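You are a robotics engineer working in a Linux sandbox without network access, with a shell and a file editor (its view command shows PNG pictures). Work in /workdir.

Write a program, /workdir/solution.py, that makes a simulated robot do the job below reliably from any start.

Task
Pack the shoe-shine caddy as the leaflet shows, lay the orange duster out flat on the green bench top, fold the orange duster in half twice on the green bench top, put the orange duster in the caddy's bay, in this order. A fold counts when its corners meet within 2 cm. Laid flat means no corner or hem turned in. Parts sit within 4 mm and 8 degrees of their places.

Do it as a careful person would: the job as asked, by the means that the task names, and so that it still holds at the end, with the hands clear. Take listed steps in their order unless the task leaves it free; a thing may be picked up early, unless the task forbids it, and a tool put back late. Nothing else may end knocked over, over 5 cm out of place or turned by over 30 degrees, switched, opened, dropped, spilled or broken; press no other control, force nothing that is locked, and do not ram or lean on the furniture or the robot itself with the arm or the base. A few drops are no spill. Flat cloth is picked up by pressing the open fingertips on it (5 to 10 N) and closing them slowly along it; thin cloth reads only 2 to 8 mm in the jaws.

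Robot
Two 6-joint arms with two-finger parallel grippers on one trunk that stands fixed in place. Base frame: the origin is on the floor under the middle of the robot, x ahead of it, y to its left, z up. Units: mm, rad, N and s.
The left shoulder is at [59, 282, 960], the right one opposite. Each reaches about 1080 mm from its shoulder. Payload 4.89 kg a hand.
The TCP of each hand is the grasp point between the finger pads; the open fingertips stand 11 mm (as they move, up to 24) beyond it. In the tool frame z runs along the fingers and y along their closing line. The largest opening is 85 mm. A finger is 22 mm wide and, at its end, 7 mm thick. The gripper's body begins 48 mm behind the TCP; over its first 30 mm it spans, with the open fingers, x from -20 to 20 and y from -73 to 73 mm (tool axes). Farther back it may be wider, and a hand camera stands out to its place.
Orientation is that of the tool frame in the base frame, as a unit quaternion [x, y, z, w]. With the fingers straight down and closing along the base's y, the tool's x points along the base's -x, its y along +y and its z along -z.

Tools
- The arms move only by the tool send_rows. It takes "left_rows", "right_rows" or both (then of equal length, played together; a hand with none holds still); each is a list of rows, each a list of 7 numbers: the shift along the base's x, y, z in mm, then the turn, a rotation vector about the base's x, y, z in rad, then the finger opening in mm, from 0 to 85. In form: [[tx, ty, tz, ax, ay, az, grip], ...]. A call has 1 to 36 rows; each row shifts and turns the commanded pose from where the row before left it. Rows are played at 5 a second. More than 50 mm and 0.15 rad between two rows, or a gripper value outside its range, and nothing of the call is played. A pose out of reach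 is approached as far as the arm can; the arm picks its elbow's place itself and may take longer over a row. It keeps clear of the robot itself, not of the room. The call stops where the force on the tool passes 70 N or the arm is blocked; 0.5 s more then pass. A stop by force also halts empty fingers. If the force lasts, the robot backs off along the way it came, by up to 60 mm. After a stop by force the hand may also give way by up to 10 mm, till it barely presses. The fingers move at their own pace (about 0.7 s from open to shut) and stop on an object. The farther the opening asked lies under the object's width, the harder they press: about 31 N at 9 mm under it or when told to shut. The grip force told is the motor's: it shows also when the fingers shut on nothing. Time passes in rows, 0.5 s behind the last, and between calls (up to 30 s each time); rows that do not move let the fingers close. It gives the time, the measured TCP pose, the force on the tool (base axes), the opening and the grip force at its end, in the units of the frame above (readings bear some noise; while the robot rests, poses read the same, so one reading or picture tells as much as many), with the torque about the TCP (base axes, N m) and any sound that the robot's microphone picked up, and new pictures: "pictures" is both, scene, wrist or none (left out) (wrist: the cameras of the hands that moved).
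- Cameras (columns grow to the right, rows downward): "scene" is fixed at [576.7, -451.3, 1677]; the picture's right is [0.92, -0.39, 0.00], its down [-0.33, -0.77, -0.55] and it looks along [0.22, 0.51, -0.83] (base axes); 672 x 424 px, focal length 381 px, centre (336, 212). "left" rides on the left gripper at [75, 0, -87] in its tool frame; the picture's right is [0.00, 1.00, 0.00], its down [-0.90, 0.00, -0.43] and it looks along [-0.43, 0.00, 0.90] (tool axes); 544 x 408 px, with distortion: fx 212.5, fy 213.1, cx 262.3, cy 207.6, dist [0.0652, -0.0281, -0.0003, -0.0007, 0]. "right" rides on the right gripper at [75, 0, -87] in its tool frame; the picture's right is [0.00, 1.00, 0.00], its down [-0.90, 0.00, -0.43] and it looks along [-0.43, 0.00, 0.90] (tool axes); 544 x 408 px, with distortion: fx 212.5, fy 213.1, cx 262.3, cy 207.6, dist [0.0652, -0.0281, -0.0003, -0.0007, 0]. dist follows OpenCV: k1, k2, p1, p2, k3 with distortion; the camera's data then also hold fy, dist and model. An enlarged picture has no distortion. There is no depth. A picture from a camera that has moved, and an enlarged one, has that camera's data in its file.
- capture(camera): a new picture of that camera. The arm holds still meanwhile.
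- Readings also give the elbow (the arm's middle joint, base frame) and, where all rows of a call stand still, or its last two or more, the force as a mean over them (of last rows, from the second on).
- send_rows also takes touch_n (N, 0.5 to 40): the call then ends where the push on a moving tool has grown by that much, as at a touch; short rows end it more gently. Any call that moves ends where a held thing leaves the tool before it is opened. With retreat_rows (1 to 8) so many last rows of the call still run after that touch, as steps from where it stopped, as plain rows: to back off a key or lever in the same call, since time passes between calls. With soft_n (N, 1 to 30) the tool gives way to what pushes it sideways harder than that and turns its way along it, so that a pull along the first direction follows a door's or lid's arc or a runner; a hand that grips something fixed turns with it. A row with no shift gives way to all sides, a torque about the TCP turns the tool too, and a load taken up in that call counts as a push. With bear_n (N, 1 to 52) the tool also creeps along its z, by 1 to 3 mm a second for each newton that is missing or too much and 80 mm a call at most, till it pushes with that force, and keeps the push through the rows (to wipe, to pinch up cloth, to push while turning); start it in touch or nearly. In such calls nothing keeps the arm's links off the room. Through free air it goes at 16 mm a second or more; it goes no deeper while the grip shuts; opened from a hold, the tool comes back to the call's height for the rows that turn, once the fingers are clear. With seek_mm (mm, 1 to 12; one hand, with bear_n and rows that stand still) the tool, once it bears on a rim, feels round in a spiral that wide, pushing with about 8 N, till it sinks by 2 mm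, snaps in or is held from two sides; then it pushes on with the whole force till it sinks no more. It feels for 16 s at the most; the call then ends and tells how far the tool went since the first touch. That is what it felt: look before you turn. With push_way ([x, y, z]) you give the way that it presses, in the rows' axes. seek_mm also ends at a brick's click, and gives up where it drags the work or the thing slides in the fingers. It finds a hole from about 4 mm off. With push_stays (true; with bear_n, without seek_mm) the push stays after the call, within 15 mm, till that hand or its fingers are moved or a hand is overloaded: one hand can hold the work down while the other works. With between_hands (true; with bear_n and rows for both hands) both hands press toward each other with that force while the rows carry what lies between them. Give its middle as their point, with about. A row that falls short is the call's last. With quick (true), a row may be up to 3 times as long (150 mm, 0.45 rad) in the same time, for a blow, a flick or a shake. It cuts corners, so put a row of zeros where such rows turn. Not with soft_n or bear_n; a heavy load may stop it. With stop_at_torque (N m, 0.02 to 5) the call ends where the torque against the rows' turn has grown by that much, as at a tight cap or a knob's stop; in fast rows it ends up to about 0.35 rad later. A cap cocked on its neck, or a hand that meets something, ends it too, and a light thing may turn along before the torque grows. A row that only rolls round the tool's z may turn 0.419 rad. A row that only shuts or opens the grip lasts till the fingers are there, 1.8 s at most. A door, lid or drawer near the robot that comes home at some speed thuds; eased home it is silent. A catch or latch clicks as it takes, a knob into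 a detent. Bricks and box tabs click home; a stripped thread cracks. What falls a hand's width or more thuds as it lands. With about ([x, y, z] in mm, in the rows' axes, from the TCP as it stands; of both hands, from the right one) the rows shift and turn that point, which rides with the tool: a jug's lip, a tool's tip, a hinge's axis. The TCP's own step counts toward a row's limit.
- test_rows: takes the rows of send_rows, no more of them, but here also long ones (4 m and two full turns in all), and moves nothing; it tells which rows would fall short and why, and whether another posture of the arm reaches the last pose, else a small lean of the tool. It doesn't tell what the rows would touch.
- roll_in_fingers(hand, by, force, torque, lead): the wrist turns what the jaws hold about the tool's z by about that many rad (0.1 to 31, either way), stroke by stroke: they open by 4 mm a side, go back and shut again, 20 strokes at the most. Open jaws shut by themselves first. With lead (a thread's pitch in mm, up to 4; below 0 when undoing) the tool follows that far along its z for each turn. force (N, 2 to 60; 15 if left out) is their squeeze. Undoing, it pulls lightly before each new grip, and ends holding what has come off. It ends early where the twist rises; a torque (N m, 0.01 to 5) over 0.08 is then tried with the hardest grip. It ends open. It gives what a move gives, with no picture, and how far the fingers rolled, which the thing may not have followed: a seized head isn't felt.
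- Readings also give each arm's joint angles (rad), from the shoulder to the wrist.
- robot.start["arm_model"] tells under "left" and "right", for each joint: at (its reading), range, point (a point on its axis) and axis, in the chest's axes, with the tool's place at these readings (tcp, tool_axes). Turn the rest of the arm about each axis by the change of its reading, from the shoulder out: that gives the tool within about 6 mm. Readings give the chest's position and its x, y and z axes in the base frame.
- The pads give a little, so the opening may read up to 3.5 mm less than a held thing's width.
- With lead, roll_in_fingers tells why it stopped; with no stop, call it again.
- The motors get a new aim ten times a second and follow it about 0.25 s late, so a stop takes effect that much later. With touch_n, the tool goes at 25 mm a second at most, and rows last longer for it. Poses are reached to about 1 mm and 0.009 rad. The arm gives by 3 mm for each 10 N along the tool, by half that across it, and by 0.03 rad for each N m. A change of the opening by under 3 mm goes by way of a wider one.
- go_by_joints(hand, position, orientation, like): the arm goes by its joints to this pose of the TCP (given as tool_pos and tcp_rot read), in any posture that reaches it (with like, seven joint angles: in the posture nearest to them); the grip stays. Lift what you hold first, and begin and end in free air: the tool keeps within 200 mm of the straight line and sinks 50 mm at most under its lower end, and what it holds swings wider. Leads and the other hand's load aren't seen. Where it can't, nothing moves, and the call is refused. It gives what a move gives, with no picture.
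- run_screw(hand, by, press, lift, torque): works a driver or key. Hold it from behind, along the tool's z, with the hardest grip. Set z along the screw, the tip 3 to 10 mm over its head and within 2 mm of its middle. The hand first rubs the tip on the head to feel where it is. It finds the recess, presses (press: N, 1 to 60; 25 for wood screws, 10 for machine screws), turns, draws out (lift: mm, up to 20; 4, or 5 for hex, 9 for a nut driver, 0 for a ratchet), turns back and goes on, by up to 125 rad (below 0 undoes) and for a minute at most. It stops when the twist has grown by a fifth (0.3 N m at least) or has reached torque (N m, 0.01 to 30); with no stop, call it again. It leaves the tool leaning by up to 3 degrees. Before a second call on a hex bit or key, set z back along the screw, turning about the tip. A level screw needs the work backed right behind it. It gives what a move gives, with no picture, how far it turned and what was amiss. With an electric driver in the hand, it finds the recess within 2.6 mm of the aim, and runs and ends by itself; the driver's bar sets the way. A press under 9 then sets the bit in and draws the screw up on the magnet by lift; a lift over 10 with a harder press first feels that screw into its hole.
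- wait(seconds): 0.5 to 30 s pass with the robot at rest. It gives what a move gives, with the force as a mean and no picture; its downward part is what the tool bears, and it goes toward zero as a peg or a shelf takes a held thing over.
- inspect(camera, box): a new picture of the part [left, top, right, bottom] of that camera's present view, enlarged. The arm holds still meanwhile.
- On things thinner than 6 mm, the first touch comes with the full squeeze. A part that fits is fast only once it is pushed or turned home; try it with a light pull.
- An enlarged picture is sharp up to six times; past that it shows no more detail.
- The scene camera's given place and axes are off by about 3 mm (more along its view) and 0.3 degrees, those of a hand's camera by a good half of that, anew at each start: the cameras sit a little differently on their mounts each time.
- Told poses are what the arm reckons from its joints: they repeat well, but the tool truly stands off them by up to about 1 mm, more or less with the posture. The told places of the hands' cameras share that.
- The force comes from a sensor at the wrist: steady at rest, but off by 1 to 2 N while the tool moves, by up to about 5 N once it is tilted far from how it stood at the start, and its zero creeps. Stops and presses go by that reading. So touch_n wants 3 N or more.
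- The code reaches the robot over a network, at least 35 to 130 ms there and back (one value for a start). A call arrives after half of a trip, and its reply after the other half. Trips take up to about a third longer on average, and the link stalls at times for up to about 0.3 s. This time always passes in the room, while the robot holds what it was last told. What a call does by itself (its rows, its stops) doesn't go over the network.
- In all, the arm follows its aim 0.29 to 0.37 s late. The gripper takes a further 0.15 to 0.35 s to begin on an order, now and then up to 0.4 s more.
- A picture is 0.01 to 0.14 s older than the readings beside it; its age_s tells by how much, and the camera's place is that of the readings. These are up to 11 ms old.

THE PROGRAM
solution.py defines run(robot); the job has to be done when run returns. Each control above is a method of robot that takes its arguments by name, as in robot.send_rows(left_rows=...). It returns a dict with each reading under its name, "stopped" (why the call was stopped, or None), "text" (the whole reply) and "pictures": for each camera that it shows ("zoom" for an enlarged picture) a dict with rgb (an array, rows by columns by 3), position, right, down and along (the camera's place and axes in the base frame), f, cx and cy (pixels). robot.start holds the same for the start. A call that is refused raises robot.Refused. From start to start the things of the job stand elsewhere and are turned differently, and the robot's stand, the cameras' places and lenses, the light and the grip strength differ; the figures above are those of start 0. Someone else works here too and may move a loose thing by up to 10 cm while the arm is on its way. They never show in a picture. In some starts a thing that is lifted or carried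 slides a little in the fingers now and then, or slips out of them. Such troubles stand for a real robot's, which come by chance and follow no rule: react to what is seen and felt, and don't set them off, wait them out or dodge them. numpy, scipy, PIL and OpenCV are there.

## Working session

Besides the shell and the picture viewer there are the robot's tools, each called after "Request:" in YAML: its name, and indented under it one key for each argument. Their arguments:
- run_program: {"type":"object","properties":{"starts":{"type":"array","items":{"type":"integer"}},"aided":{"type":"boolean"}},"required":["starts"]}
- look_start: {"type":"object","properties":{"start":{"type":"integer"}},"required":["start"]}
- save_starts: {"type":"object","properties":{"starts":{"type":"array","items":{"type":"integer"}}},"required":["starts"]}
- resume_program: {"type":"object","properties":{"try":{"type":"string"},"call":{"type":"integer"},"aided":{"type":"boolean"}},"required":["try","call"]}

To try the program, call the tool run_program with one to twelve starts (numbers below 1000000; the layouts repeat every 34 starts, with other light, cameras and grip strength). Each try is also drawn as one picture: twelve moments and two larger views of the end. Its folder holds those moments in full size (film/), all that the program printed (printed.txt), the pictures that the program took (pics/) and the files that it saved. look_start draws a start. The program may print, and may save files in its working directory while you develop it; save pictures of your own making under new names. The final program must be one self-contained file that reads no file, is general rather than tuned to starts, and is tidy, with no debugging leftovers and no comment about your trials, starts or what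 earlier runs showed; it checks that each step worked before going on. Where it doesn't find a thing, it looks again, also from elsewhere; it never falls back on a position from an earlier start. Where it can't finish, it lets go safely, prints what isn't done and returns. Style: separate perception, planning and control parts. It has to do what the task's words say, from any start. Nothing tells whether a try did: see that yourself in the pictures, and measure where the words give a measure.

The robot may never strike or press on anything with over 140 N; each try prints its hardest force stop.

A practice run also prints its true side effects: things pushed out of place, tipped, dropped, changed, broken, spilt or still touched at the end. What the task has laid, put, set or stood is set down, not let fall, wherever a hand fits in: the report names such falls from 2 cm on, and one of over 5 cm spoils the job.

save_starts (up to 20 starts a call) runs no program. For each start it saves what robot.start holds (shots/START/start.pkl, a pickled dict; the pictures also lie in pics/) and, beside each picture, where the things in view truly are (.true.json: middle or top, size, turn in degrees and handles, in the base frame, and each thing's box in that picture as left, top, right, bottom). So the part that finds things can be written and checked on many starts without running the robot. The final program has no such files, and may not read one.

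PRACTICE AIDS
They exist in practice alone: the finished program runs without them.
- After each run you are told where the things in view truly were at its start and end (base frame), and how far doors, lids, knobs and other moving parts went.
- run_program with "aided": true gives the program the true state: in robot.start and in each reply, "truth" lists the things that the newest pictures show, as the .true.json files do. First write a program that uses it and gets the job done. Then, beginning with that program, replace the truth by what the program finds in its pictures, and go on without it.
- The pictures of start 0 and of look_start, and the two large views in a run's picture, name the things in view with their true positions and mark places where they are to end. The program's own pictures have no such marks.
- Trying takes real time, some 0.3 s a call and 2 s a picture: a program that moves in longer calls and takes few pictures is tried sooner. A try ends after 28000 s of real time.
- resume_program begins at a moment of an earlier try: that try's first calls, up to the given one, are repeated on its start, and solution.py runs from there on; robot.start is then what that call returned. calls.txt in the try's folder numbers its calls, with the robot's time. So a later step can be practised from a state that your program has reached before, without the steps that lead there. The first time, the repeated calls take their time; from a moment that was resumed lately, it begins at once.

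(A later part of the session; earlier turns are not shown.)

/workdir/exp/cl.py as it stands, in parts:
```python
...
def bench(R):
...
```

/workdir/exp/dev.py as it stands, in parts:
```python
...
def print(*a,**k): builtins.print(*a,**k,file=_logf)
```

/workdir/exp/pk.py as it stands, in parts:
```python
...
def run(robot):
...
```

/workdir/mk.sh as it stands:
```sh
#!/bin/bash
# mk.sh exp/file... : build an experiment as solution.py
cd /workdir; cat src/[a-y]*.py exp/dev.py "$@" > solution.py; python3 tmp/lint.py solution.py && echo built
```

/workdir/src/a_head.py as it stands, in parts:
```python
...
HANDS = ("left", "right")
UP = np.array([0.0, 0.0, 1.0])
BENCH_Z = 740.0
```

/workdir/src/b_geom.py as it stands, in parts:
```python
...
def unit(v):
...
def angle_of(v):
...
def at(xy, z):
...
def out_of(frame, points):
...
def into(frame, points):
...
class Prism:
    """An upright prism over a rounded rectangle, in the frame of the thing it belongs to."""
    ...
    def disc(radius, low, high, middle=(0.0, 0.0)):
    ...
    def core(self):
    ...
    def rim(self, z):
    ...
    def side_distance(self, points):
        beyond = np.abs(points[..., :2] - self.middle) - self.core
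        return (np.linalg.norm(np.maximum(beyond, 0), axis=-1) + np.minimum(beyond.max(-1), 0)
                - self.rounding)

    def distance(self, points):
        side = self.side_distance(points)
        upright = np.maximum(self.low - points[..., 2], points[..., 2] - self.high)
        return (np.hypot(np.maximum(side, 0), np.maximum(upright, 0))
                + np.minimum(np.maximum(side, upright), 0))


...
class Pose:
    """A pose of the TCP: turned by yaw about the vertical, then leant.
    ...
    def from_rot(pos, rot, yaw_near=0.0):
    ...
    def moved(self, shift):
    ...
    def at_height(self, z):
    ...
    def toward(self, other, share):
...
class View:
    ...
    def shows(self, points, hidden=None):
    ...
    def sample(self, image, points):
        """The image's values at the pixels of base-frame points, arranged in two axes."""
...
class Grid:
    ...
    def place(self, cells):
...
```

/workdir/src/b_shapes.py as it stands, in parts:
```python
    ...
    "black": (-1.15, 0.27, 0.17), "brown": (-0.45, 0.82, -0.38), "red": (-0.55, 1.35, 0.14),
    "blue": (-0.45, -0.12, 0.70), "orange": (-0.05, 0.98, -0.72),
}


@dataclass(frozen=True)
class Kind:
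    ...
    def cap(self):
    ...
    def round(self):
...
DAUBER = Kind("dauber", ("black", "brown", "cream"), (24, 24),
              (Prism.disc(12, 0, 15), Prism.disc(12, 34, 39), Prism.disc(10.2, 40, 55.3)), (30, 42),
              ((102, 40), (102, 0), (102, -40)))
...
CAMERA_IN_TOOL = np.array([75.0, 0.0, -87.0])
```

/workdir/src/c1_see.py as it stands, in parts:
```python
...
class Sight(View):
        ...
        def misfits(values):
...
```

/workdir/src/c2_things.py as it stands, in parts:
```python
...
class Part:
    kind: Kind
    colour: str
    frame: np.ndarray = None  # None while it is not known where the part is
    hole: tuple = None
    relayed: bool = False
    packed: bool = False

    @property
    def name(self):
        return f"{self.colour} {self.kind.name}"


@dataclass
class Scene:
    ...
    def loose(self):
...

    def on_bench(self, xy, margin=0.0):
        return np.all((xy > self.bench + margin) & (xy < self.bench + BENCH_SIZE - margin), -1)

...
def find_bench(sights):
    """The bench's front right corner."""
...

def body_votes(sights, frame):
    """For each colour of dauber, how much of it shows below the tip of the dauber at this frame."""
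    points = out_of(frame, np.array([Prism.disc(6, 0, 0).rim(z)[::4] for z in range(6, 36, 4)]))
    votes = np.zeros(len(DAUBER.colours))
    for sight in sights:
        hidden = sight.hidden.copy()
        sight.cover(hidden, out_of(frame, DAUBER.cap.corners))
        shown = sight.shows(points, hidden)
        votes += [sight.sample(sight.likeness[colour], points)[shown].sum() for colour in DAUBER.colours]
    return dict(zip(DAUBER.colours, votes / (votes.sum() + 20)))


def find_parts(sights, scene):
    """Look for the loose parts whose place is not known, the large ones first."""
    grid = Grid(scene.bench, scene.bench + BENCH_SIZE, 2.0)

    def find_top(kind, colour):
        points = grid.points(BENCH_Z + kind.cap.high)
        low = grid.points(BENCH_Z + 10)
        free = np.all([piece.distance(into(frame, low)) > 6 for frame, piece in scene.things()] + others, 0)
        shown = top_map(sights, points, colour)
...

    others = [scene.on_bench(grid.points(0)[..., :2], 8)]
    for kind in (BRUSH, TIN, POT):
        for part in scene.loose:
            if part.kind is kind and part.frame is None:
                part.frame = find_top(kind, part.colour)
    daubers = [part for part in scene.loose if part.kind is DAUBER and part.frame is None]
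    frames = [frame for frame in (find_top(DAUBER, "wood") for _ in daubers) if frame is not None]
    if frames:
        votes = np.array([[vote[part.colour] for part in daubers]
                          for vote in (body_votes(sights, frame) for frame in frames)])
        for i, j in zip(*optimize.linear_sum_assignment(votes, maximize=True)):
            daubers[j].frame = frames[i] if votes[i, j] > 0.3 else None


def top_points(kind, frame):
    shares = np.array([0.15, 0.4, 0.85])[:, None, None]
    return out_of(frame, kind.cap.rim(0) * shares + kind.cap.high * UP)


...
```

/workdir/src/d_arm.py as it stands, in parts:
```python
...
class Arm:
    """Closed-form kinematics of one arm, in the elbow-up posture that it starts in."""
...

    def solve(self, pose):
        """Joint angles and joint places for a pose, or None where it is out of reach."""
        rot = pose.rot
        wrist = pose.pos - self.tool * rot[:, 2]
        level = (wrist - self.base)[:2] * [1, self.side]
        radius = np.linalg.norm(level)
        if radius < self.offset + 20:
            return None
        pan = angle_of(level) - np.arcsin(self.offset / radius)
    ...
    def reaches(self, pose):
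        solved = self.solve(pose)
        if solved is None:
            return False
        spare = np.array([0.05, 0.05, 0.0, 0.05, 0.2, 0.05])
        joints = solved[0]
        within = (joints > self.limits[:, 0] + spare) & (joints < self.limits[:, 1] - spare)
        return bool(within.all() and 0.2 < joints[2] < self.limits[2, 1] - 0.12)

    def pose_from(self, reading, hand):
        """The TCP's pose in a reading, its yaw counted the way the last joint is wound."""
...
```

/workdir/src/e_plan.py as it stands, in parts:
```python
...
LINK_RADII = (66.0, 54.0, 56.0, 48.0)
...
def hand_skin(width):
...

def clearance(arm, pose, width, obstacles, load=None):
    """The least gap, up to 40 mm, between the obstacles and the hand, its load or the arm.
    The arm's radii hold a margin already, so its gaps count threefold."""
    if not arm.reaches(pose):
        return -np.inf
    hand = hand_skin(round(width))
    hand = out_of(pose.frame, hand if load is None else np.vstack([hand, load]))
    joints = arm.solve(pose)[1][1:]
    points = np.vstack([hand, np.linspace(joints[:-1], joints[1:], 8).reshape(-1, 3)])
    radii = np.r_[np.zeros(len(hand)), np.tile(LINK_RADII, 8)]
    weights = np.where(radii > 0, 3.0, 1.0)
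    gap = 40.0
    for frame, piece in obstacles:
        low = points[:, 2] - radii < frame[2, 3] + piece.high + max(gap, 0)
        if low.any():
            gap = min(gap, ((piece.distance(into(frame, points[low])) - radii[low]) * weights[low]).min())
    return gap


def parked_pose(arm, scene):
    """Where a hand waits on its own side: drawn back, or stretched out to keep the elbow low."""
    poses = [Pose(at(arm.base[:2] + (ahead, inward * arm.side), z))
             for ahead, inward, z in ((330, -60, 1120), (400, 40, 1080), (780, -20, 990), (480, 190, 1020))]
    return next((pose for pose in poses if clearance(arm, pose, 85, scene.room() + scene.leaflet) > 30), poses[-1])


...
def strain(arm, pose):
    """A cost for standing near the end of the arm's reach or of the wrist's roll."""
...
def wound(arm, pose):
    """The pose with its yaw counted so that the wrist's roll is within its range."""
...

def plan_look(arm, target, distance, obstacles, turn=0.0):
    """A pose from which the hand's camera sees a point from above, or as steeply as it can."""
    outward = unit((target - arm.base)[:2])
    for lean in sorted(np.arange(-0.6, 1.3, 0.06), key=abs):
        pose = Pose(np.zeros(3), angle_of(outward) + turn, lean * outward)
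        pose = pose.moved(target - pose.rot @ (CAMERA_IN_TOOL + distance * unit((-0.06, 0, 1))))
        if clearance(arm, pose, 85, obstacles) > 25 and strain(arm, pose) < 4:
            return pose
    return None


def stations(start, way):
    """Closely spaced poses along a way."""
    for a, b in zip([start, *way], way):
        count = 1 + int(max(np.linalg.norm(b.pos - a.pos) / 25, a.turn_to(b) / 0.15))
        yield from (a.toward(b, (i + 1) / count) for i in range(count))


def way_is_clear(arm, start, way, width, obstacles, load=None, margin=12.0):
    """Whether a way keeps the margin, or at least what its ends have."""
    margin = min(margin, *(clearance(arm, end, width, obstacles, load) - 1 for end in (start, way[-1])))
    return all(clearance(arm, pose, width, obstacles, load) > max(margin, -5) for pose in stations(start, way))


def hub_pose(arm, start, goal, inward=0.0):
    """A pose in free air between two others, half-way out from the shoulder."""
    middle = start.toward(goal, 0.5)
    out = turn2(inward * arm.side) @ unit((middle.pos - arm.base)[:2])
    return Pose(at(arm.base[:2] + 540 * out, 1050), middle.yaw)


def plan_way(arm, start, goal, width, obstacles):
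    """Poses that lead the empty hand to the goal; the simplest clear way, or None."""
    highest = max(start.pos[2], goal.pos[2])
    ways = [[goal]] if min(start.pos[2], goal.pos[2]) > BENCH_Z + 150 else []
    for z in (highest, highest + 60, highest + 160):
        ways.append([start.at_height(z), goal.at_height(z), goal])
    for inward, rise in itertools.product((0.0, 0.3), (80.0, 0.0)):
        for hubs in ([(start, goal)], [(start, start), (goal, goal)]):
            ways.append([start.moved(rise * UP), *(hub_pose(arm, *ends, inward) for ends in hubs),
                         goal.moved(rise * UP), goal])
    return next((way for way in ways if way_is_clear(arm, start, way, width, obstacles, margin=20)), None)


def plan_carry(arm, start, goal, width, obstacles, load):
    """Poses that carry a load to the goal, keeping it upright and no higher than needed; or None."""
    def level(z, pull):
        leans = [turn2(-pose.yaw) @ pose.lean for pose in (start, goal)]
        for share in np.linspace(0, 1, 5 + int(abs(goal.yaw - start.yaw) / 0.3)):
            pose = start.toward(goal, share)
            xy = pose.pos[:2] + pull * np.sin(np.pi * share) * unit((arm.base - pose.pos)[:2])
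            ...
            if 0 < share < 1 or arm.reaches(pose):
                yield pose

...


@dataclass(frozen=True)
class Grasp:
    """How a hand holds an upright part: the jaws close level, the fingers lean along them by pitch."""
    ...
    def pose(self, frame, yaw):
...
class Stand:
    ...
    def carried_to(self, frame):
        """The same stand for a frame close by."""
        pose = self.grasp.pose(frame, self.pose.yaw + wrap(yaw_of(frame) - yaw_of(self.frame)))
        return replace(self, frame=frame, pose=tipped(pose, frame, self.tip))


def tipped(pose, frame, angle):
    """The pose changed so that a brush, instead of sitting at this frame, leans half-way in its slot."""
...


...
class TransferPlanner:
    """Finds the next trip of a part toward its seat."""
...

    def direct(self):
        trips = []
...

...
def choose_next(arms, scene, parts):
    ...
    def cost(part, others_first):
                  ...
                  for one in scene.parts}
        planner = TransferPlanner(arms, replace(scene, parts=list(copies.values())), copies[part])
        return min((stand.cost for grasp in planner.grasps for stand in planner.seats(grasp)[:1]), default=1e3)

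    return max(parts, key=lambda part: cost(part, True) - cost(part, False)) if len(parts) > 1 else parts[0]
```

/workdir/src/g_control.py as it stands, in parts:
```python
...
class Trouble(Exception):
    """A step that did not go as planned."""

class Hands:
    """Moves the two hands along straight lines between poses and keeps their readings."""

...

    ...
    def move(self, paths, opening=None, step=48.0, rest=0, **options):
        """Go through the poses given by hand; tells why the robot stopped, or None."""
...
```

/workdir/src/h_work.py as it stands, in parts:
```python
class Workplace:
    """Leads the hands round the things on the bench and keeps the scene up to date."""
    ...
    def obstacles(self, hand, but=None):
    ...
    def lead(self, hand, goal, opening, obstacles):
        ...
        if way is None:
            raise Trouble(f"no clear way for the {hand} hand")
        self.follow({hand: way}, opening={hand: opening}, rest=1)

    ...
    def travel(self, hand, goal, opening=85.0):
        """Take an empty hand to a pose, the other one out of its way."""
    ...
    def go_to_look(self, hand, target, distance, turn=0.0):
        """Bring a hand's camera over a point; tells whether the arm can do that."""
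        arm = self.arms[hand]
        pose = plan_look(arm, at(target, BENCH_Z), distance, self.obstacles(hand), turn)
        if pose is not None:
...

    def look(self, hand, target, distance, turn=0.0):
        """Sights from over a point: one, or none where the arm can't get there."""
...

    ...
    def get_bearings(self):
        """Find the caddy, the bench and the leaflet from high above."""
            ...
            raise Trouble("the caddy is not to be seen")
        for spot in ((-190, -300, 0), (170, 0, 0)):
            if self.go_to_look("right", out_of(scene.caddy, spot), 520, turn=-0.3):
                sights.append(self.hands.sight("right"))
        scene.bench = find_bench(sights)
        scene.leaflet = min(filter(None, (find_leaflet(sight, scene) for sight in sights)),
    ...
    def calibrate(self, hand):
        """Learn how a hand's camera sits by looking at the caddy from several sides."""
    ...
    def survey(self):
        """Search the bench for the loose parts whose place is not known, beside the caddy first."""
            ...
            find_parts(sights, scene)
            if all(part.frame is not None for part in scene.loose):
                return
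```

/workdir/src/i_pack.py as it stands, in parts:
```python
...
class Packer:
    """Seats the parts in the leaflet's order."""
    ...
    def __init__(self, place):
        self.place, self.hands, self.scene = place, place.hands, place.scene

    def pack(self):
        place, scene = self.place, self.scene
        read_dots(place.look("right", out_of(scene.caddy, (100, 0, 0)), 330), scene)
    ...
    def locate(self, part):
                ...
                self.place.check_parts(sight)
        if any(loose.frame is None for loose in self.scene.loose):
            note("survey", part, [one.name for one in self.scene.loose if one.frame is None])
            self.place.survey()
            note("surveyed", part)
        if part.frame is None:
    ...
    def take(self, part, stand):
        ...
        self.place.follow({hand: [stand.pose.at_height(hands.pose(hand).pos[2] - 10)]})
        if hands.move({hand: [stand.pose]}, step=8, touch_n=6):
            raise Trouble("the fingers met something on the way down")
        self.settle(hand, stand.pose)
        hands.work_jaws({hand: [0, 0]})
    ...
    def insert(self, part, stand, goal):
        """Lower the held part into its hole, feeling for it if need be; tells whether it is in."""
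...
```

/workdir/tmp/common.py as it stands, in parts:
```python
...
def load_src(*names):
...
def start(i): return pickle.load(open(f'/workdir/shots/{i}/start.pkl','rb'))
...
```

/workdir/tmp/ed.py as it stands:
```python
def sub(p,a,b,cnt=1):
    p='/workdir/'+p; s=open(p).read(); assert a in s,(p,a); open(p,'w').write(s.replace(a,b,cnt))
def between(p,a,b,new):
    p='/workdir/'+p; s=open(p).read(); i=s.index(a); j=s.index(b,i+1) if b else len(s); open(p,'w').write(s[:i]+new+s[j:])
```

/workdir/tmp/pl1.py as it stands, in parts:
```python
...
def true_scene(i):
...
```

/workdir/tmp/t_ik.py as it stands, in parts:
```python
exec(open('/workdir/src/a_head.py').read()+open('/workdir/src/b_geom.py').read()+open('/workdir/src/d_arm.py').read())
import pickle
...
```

View /workdir/start0/pics/000_scene.png

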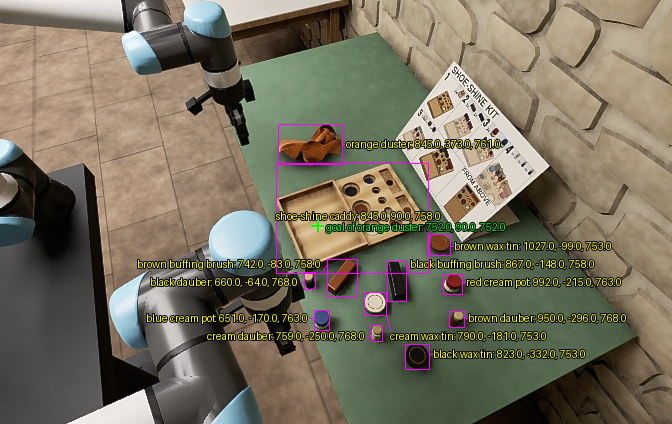

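```bash
cd /workdir/tmp; python3 - <<'E'
from ed import *
between('src/e_plan.py','def clearance(arm','def parked_pose','''def gaps_to(arm, pose, width, obstacles, load=None):
    """The gap, up to 40 mm, between each obstacle and the hand, its load or the arm.
    The arm's radii hold a margin already, so its gaps count threefold."""
    if not arm.reaches(pose):
        return np.full(len(obstacles), -np.inf)
    hand = hand_skin(round(width))
    hand = out_of(pose.frame, hand if load is None else np.vstack([hand, load]))
    joints = arm.solve(pose)[1][1:]
    points = np.vstack([hand, np.linspace(joints[:-1], joints[1:], 8).reshape(-1, 3)])
    radii = np.r_[np.zeros(len(hand)), np.tile(LINK_RADII, 8)]
    weights = np.where(radii > 0, 3.0, 1.0)
    gaps = np.full(len(obstacles), 40.0)
    for i, (frame, piece) in enumerate(obstacles):
        low = points[:, 2] - radii < frame[2, 3] + piece.high + 40
        gaps[i] = ((piece.distance(into(frame, points[low])) - radii[low]) * weights[low]).min(initial=40.0)
    return gaps


def clearance(arm, pose, width, obstacles, load=None):
    return gaps_to(arm, pose, width, obstacles, load).min()


''')
between('src/e_plan.py','def way_is_clear','def hub_pose','''def way_is_clear(arm, start, way, width, obstacles, load=None, margin=12.0):
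    """Whether a way keeps the margin from each obstacle, or at least the gap that its ends have."""
    first, last = (gaps_to(arm, end, width, obstacles, load) for end in (start, way[-1]))
    needed = np.minimum(np.minimum(first, last) - 1, margin) if arm.reaches(start) else np.minimum(last - 1, 5)
    return all((gaps_to(arm, pose, width, obstacles, load) > needed).all() for pose in stations(start, way))


''')
between('src/e_plan.py','def plan_way','def plan_carry','''def ways_between(arm, start, goal):
    """Ways for the empty hand, the simple ones first."""
    highest = max(start.pos[2], goal.pos[2])
    if min(start.pos[2], goal.pos[2]) > BENCH_Z + 150:
        yield [goal]
    for z in (highest, highest + 60, highest + 160):
        yield [start.at_height(z), goal.at_height(z), goal]
    for inward, rise in itertools.product((0.0, 0.3), (80.0, 0.0)):
        for hubs in ([(start, goal)], [(start, start), (goal, goal)]):
            yield [start.moved(rise * UP), *(hub_pose(arm, *ends, inward) for ends in hubs),
                   goal.moved(rise * UP), goal]
    chance = np.random.default_rng(0)
    for _ in range(300):
        poses = [start.toward(goal, share) for share in np.sort(chance.random(chance.integers(1, 3)))]
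        yield [Pose(at(pose.pos[:2] + chance.normal(0, 130, 2), chance.uniform(900, 1120)),
                    pose.yaw + chance.normal(0, 0.3), pose.lean * chance.random()) for pose in poses] + [goal]


def plan_way(arm, start, goal, width, obstacles):
    """Poses that lead the empty hand to the goal; the simplest clear way, or None."""
    return next((way for way in ways_between(arm, start, goal)
                 if way_is_clear(arm, start, way, width, obstacles, margin=20)), None)


''')
sub('src/d_arm.py','0.2 < joints[2]','0.28 < joints[2]')
between('src/c2_things.py','def body_votes','def find_parts','''def side_misfits(sights, frame):
    """How ill each colour of dauber fits the side of the dauber at this frame; None where no side shows."""
    points = out_of(frame, np.array([Prism.disc(6, 0, 0).rim(z)[::4] for z in range(6, 36, 4)]))
    tones = []
    for sight in sights:
        hidden = sight.hidden.copy()
        sight.cover(hidden, out_of(frame, DAUBER.cap.corners))
        tones += list(sight.sample(sight.tones, points)[sight.shows(points, hidden)])
    if len(tones) < 12:
        return None
    return {colour: np.linalg.norm((np.median(tones, 0) - side) / (0.5, 0.2, 0.2))
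            for colour, side in DAUBER_SIDES.items()}


''')
between('src/c2_things.py','    if frames:\n        votes','def top_points','''    judged = [(frame, misfits) for frame in frames if (misfits := side_misfits(sights, frame))]
    table = np.reshape([[misfits[part.colour] for part in daubers] for _, misfits in judged], (len(judged), len(daubers)))
    for i, j in zip(*optimize.linear_sum_assignment(table)):
        if table[i, j] < min(judged[i][1].values()) + 1.0:
            daubers[j].frame = judged[i][0]


''')
sub('src/b_shapes.py','''"orange": (-0.05, 0.98, -0.72),
}
''','''"orange": (-0.05, 0.98, -0.72),
}
# Upright sides are lit by the green bench.
DAUBER_SIDES = {"black": (-1.8, 0.03, 0.0), "brown": (-1.07, 0.7, -0.45), "cream": (0.25, 0.24, 0.0)}
''')
sub('src/i_pack.py','''        if hands.move({hand: [stand.pose]}, step=8, touch_n=6):
            raise Trouble("the fingers met something on the way down")
''','''        if hands.move({hand: [stand.pose]}, step=8, touch_n=6) and hands.move({hand: [stand.pose]}, step=4, touch_n=4):
            raise Trouble("the fingers met something on the way down")
''')
E
cat > /workdir/tmp/dry.py <<'E'
"""dry run: fake robot with exact kinematics, true perception"""
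from common import *
import time,pl1
exec(load_src())
np.set_printoptions(precision=1,suppress=True,linewidth=200)
def note(tag,*a):
    if tag=='trouble': print('   trouble',a[0].name,a[1])
class Fake:
    def __init__(s,i):
        s.start=start(i); s.arms={h:Arm(s.start,h) for h in HANDS}; s.r=dict(s.start); s.rows=0; s.calls=0; s.pics=0
        s.pose={h:s.arms[h].pose_from(s.start,h) for h in HANDS}
    def send_rows(s,**k):
        r=dict(s.r); s.calls+=1
        for h in HANDS:
            rows=k.get(h+'_rows')
            if not rows: continue
            p=s.pose[h]
            for row in rows:
                p=Pose.from_rot(p.pos+row[:3],Rotation.from_rotvec(row[3:6]).as_matrix()@p.rot,p.yaw)
                if s.arms[h].solve(p) is None: print('   OUT OF REACH',h,p); break
                s.pose[h]=p
            p=s.pose[h]; j=s.arms[h].solve(p)[0]
            r[h+'_tool_pos']=p.pos; r[h+'_tcp_rot']=Rotation.from_matrix(p.rot).as_quat(); r[h+'_joint angles']=np.insert(j,2,0); r[h+'_gripper_width']=rows[-1][6] or 30
            n=len(rows)
        s.rows+=n; r['stopped']=None; s.r=r; return r
class FS:
    hidden=None
    def cover(s,*a): pass
def fs(s,*a): s.robot.pics+=1; return FS()
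Hands.sight=fs; Hands.close_up=fs
Packer.holds=lambda s,g: s.hands.opening[g.hand]==0
T=None
find_caddy=lambda s:(T.caddy,1.0); find_bench=lambda s:T.bench
def find_leaflet(s,sc): return [(f,Prism(**p.__dict__ if 0 else {k:getattr(p,k) for k in('half_length','half_width','low','high','rounding','middle')})) for f,p in T.leaflet]
fit_mount=lambda s,c:(np.eye(4),c,1.0); fit_caddy=lambda s,c:(c,1.0); fit_part=lambda s,k,f:(f,1.0); top_shown=lambda *a:1.0; fit_held=lambda s,k,p,h:(h,1.0)
def read_dots(s,sc):
    for p,q in zip(sc.parts,T.parts): p.hole=q.hole
def find_parts(s,sc):
    for p,q in zip(sc.parts,T.parts):
        if p.frame is None and not p.packed:
            p.frame=q.frame
            if p.frame is None: p.packed=True; print('   (no truth for',p.name,')')
if __name__=='__main__':
  for i in map(int,sys.argv[1:]):
    T=pl1.true_scene(i); R=Fake(i); place=Workplace(R); t0=time.time()
    try:
        place.get_bearings(); place.calibrate('right'); read_dots(0,place.scene); find_parts(0,place.scene); place.survey(); Packer(place).pack(); res='ok'
    except Trouble as e: res='GAVE UP '+str(e)
    print(i,res,f'cpu {time.time()-t0:.0f}s rows {R.rows} calls {R.calls} pics {R.pics}',flush=True)
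E
cd /workdir/tmp; (timeout 560 python3 dry.py 0 1 2 3 4 5 6 7 8 9 > d1.txt 2>&1 &) ; timeout 560 python3 dry.py 10 11 12 13 14 15 16 17 18 19 > d2.txt 2>&1; cat d1.txt d2.txt
```

```text
   OUT OF REACH left Pose(pos=array([990.5,  43.9, 867.8]), yaw=np.float64(1.3942641692961342), lean=array([ 0.2, -0.6]))
   trouble brown buffing brush a hand fell short of its goal
brown buffing brush: a hand fell short of its goal; looking again
   OUT OF REACH left Pose(pos=array([990.5,  43.9, 867.8]), yaw=np.float64(1.394290192012059), lean=array([ 0.2, -0.6]))
   trouble brown buffing brush a hand fell short of its goal
brown buffing brush: a hand fell short of its goal; looking again
   OUT OF REACH left Pose(pos=array([990.5,  43.9, 867.8]), yaw=np.float64(1.3943287992541764), lean=array([ 0.2, -0.6]))
   trouble brown buffing brush a hand fell short of its goal
brown buffing brush: a hand fell short of its goal; looking again
   OUT OF REACH left Pose(pos=array([990.5,  43.9, 867.8]), yaw=np.float64(1.3942514165274509), lean=array([ 0.2, -0.6]))
   trouble brown buffing brush a hand fell short of its goal
brown buffing brush: a hand fell short of its goal; looking again
   OUT OF REACH left Pose(pos=array([990.5,  43.9, 867.8]), yaw=np.float64(1.3943190773026068), lean=array([ 0.2, -0.6]))
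   trouble brown buffing brush a hand fell short of its goal
brown buffing brush: a hand fell short of its goal; looking again
   OUT OF REACH left Pose(pos=array([990.5,  43.9, 867.8]), yaw=np.float64(1.3942703024296033), lean=array([ 0.2, -0.6]))
   trouble brown buffing brush a hand fell short of its goal
brown buffing brush: a hand fell short of its goal; looking again
   OUT OF REACH left Pose(pos=array([990.5,  43.9, 867.8]), yaw=np.float64(1.3943103050511167), lean=array([ 0.2, -0.6]))
   trouble brown buffing brush a hand fell short of its goal
brown buffing brush: a hand fell short of its goal; looking again
0 GAVE UP the brown buffing brush is not in its place cpu 47s rows 1912 calls 156 pics 64
1 ok cpu 192s rows 855 calls 112 pics 51
2 ok cpu 94s rows 996 calls 118 pics 55
3 GAVE UP no clear way for the right hand cpu 3s rows 17 calls 2 pics 1
4 GAVE UP no clear way for the right hand cpu 3s rows 15 calls 2 pics 1
5 GAVE UP no clear way for the right hand cpu 3s rows 15 calls 2 pics 1
10 ok cpu 118s rows 883 calls 113 pics 52
11 GAVE UP no clear way for the right hand cpu 3s rows 16 calls 2 pics 1
12 ok cpu 219s rows 870 calls 113 pics 52
13 ok cpu 106s rows 928 calls 118 pics 55
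```

```bash
cd /workdir/tmp; cat > d3.py <<'E'
import dry
from dry import *
old=dry.plan_way
def pw(arm,start,goal,width,obs):
    w=old(arm,start,goal,width,obs)
    print('start',start,arm.reaches(start),'\ngoal',goal,arm.reaches(goal),w is not None)
    if w is None:
        print(gaps_to(arm,start,width,obs),gaps_to(arm,goal,width,obs))
        for p in stations(start,[goal]): print(p.pos,gaps_to(arm,p,width,obs),None if arm.solve(p) is None else np.round(arm.solve(p)[0],2).tolist())
    return w
dry.plan_way=pw
i=3
dry.T=pl1.true_scene(i); R=Fake(i); place=Workplace(R)
try: place.get_bearings()
except Trouble as e: print(e)
E
python3 d3.py
```

```text
start Pose(pos=array([ 544.9,  133.1, 1096.7]), yaw=np.float64(0.001999999333333946), lean=array([0., 0.])) True 
goal Pose(pos=array([ 390. ,  480.1, 1120. ]), yaw=0.0, lean=array([0., 0.])) True True
start Pose(pos=array([ 631.3, -303.6, 1032. ]), yaw=np.float64(0.0), lean=array([0., 0.])) True 
goal Pose(pos=array([ 580.5,  -71.1, 1212. ]), yaw=np.float64(0.21615819543965942), lean=array([-0., -0.])) True True
start Pose(pos=array([ 580.5,  -71.1, 1212. ]), yaw=np.float64(0.2162999999999995), lean=array([0., 0.])) True 
goal Pose(pos=array([ 320.6, -393.5, 1151.6]), yaw=np.float64(-0.1495010831488302), lean=array([0.4, 0.1])) True False
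[40. 40. 40. 40. 40. 40. 40. 40. 40. 40. 40.] [40. 40. 40. 40. 40. 40. 40. 40. 40. 40. 40.]
[ 565.2  -90.1 1208.4] [40. 40. 40. 40. 40. 40. 40. 40. 40. 40. 40.] [0.36, 0.23, 1.15, 1.4, 1.58, 0.16]
[ 549.9 -109.  1204.9] [40. 40. 40. 40. 40. 40. 40. 40. 40. 40. 40.] [0.34, 0.16, 1.26, 1.46, 1.58, 0.16]
[ 534.6 -128.  1201.3] [40.  40.  40.  40.  40.  40.  40.  24.3 40.  40.  40. ] [0.31, 0.08, 1.35, 1.51, 1.58, 0.16]
[ 519.3 -147.  1197.8] [40.  40.  40.  40.  40.  40.  40.  -4.1 40.  40.  40. ] [0.29, 0.01, 1.45, 1.56, 1.58, 0.16]
[ 504.  -165.9 1194.2] [ 40.   40.   40.   40.   40.   40.   40.  -27.6  40.   40.   40. ] [0.26, -0.06, 1.53, 1.6, 1.58, 0.15]
[ 488.8 -184.9 1190.7] [ 40.   40.   40.   40.   40.   40.   40.  -45.6  40.   40.   40. ] [0.23, -0.13, 1.61, 1.63, 1.58, 0.14]
[ 473.5 -203.9 1187.1] [ 40.   40.   40.   40.   40.   40.   40.  -42.2  40.   40.   40. ] [0.19, -0.2, 1.69, 1.66, 1.58, 0.13]
[ 458.2 -222.8 1183.6] [40.  40.  40.  40.  40.  40.  40.   2.1 40.  40.  40. ] [0.15, -0.27, 1.76, 1.69, 1.57, 0.11]
[ 442.9 -241.8 1180. ] [40. 40. 40. 40. 40. 40. 40. 20. 40. 40. 40.] [0.11, -0.34, 1.83, 1.71, 1.56, 0.09]
[ 427.6 -260.7 1176.5] [40.  40.  40.  40.  40.  40.  40.  27.7 40.  40.  40. ] [0.05, -0.41, 1.89, 1.72, 1.55, 0.05]
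[ 412.3 -279.7 1172.9] [40.  40.  40.  40.  40.  40.  40.  14.3 40.  40.  40. ] [-0.01, -0.49, 1.95, 1.73, 1.53, 0.01]
[ 397.  -298.7 1169.4] [ 40.   40.   40.   40.   40.   40.   40.  -19.8  40.   40.   40. ] [-0.09, -0.57, 2.0, 1.72, 1.5, -0.04]
[ 381.7 -317.6 1165.8] [ 40.   40.   40.   40.   40.   40.   40.  -41.8  40.   40.   40. ] [-0.18, -0.65, 2.05, 1.71, 1.47, -0.1]
[ 366.4 -336.6 1162.3] [ 40.   40.   40.   40.   40.   40.   40.  -48.4  40.   40.   40. ] [-0.3, -0.73, 2.09, 1.67, 1.42, -0.19]
[ 351.2 -355.6 1158.7] [ 40.   40.   40.   40.   40.   40.   40.  -38.7  40.   40.   40. ] [-0.44, -0.82, 2.12, 1.62, 1.37, -0.3]
[ 335.9 -374.5 1155.2] [ 40.   40.   40.   40.   40.   40.   40.  -10.5  40.   40.   40. ] [-0.63, -0.91, 2.15, 1.52, 1.3, -0.46]
[ 320.6 -393.5 1151.6] [40. 40. 40. 40. 40. 40. 40. 40. 40. 40. 40.] [-0.89, -1.01, 2.15, 1.36, 1.21, -0.7]
no clear way for the right hand
```

```bash
cd /workdir/tmp; python3 - <<'E'
from ed import *
between('src/e_plan.py','        pose = self.grasp.pose(frame, self.pose.yaw + wrap','def tipped','''        moved = frame @ np.linalg.inv(self.frame) @ self.pose.frame
        return replace(self, frame=frame, pose=Pose.from_rot(moved[:3, 3], moved[:3, :3], self.pose.yaw))


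''')
between('src/e_plan.py','def plan_look','def stations','''def look_poses(arm, target, distance, obstacles, turn=0.0):
    """Poses from which the hand's camera sees a point, the steepest views first."""
    outward = unit((target - arm.base)[:2])
    for lean in sorted(np.arange(-0.6, 1.3, 0.06), key=abs):
        pose = Pose(np.zeros(3), angle_of(outward) + turn, lean * outward)
        pose = pose.moved(target - pose.rot @ (CAMERA_IN_TOOL + distance * unit((-0.06, 0, 1))))
        if clearance(arm, pose, 85, obstacles) > 25 and strain(arm, pose) < 4:
            yield wound(arm, pose)


''')
between('src/h_work.py','        arm = self.arms[hand]\n        pose = plan_look','    def look(','''        poses = look_poses(self.arms[hand], at(target, BENCH_Z), distance, self.obstacles(hand), turn)
        for pose in itertools.islice(poses, 0, 7, 3):
            try:
                self.travel(hand, pose)
                return True
            except NoWay:
                continue
        return False

''')
sub('src/h_work.py','raise Trouble(f"no clear way for','raise NoWay(f"no clear way for')
sub('src/g_control.py','''class Hands:''','''class NoWay(Trouble):
    """A move that was not begun, as nothing clear leads there."""


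class Hands:''')
sub('src/h_work.py','''        for spot in ((-190, -300, 0), (170, 0, 0)):
            if self.go_to_look("right", out_of(scene.caddy, spot), 520, turn=-0.3):
                sights.append(self.hands.sight("right"))
''','''        for spot in ((170, 0, 0), (-100, -330, 0)):
            scene.bench = find_bench(sights)
            if self.go_to_look("right", out_of(scene.caddy, spot), 520, turn=-0.3):
                sights.append(self.hands.sight("right"))
''')
sub('src/e_plan.py','''        gaps[i] = ((piece.distance(into(frame, points[low])) - radii[low]) * weights[low]).min(initial=40.0)
''','''        gaps[i] = ((piece.distance(into(frame, points[low])) - radii[low]) * weights[low]).min(initial=40.0)
''')
E
cat > d4.py <<'E'
import dry,cProfile,pstats
from dry import *
i=2
dry.T=pl1.true_scene(i); R=Fake(i); place=Workplace(R)
def go():
    place.get_bearings(); place.calibrate('right'); read_dots(0,place.scene); find_parts(0,place.scene); place.survey(); Packer(place).pack()
cProfile.run('go()','/tmp/prof'); pstats.Stats('/tmp/prof').sort_stats('cumtime').print_stats(28)
E
python3 d4.py | cut -c1-130 | tail -34
```

```text
   Ordered by: cumulative time
   List reduced from 310 to 28 due to restriction <28>

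   ncalls  tottime  percall  cumtime  percall filename:lineno(function)
        1    0.000    0.000  110.055  110.055 {built-in method builtins.exec}
        1    0.000    0.000  110.055  110.055 <string>:1(<module>)
        1    0.000    0.000  110.055  110.055 /workdir/tmp/d4.py:5(go)
        1    0.000    0.000  109.694  109.694 <string>:1459(pack)
     1596    0.014    0.000  105.434    0.066 <string>:1145(stands)
     1596    0.510    0.000  105.417    0.066 <string>:1089(plan_stands)
     1310    0.005    0.000   97.126    0.074 <string>:1143(<lambda>)
    44269   13.503    0.000   90.312    0.002 <string>:907(gaps_to)
125092/27583    0.093    0.000   87.171    0.003 {built-in method builtins.max}
       10    0.000    0.000   87.141    8.714 <string>:1207(choose_next)
       14    0.000    0.000   87.141    6.224 <string>:1215(<lambda>)
       28    0.001    0.000   87.141    3.112 <string>:1209(cost)
      477    0.012    0.000   87.090    0.183 {built-in method builtins.min}
    42643    0.084    0.000   87.051    0.002 <string>:925(clearance)
     1031    0.008    0.000   87.002    0.084 <string>:1213(<genexpr>)
   716925   11.407    0.000   54.556    0.000 <string>:125(distance)
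   716925   14.360    0.000   43.149    0.000 <string>:120(side_distance)
  2293192   25.601    0.000   25.601    0.000 {method 'reduce' of 'numpy.ufunc' objects}
       10    0.000    0.000   22.522    2.252 <string>:1466(pack_part)
       10    0.000    0.000   22.522    2.252 <string>:1496(make_trip)
       10    0.000    0.000   20.053    2.005 <string>:1199(plan)
       10    0.006    0.001   20.053    2.005 <string>:1158(direct)
   160401    7.714    0.000   19.164    0.000 <string>:830(solve)
   716925    0.350    0.000   17.326    0.000 {method 'max' of 'numpy.ndarray' objects}
   105645    0.642    0.000   13.455    0.000 <string>:862(reaches)
      286    0.001    0.000    8.360    0.029 <string>:1142(<lambda>)
```

```bash
cd /workdir/tmp; python3 - <<'E'
from ed import *
between('src/b_geom.py','        beyond = np.abs(points[..., :2] - self.middle)','    def distance','''        x, y = (np.abs(points[..., i] - self.middle[i]) - self.core[i] for i in (0, 1))
        return np.hypot(np.maximum(x, 0), np.maximum(y, 0)) + np.minimum(np.maximum(x, y), 0) - self.rounding

''')
sub('src/e_plan.py','''        gaps[i] = ((piece.distance(into(frame, points[low])) - radii[low]) * weights[low]).min(initial=40.0)
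    return gaps''','''        if low.any():
            gaps[i] = ((piece.distance(into(frame, points[low])) - radii[low]) * weights[low]).min(initial=40.0)
    return gaps''')
between('src/e_plan.py','        planner = TransferPlanner(arms, replace(scene','    return max(parts','''        return TransferPlanner(arms, replace(scene, parts=list(copies.values())), copies[part]).seating_cost()

''')
sub('src/e_plan.py','''    def direct(self):''','''    def seating_cost(self):
        best = 1e3
        for grasp in self.grasps:
            if 3 * grasp.pitch ** 2 + (grasp.hand == "left") < best - 1:
                best = min([best, *(stand.cost for stand in self.seats(grasp))])
        return best

    def direct(self):''')
sub('src/b_geom.py','''@dataclass(frozen=True)
class Pose:''','''@dataclass(frozen=True, eq=False)
class Pose:''')
sub('src/d_arm.py','''    def solve(self, pose):''','''    @lru_cache(maxsize=16)
    def solve(self, pose):''')
E
cd /workdir/tmp; (timeout 560 python3 dry.py 0 1 2 3 4 5 6 7 8 9 > d1.txt 2>&1 &) ; timeout 560 python3 dry.py 10 11 12 13 14 15 16 17 18 19 > d2.txt 2>&1; sleep 20; cat d1.txt d2.txt | cut -c1-150
```

```text
0 ok cpu 36s rows 1148 calls 135 pics 58
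1 ok cpu 25s rows 865 calls 113 pics 52
2 ok cpu 29s rows 995 calls 118 pics 55
3 ok cpu 16s rows 865 calls 113 pics 52
4 ok cpu 19s rows 856 calls 113 pics 52
5 ok cpu 22s rows 890 calls 113 pics 52
6 ok cpu 22s rows 897 calls 113 pics 52
7 ok cpu 18s rows 886 calls 113 pics 52
8 ok cpu 28s rows 1066 calls 124 pics 55
9 ok cpu 20s rows 875 calls 113 pics 52
10 ok cpu 22s rows 881 calls 113 pics 52
11 ok cpu 28s rows 919 calls 113 pics 52
12 ok cpu 22s rows 870 calls 113 pics 52
13 ok cpu 33s rows 927 calls 118 pics 55
14 ok cpu 21s rows 909 calls 113 pics 52
15 ok cpu 26s rows 914 calls 113 pics 52
16 ok cpu 17s rows 860 calls 113 pics 52
17 ok cpu 18s rows 858 calls 113 pics 52
18 ok cpu 29s rows 945 calls 113 pics 52
19 ok cpu 18s rows 896 calls 113 pics 52
```

```bash
cd /workdir/tmp; python3 - <<'E'
from ed import *
sub('src/i_pack.py','''        if any(loose.frame is None for loose in self.scene.loose):
            note("survey", part, [one.name for one in self.scene.loose if one.frame is None])
            self.place.survey()
''','''        if part.frame is None or not self.scene.missing <= self.sought:
            note("survey", part, [one.name for one in self.scene.loose if one.frame is None])
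            self.place.survey()
            self.sought = self.scene.missing
''')
sub('src/i_pack.py','''place, place.hands, place.scene

    def pack(self)''','''place, place.hands, place.scene
        self.sought = set()  # parts that the last search did not find

    def pack(self)''')
sub('src/c2_things.py','''    def on_bench(''','''    @property
    def missing(self):
        return {part for part in self.loose if part.frame is None}

    def on_bench(''')
sub('src/h_work.py','if all(part.frame is not None for part in scene.loose):','if not scene.missing:')
E
cd /workdir; ./mk.sh exp/cl.py exp/pk.py
```

```text
built
```

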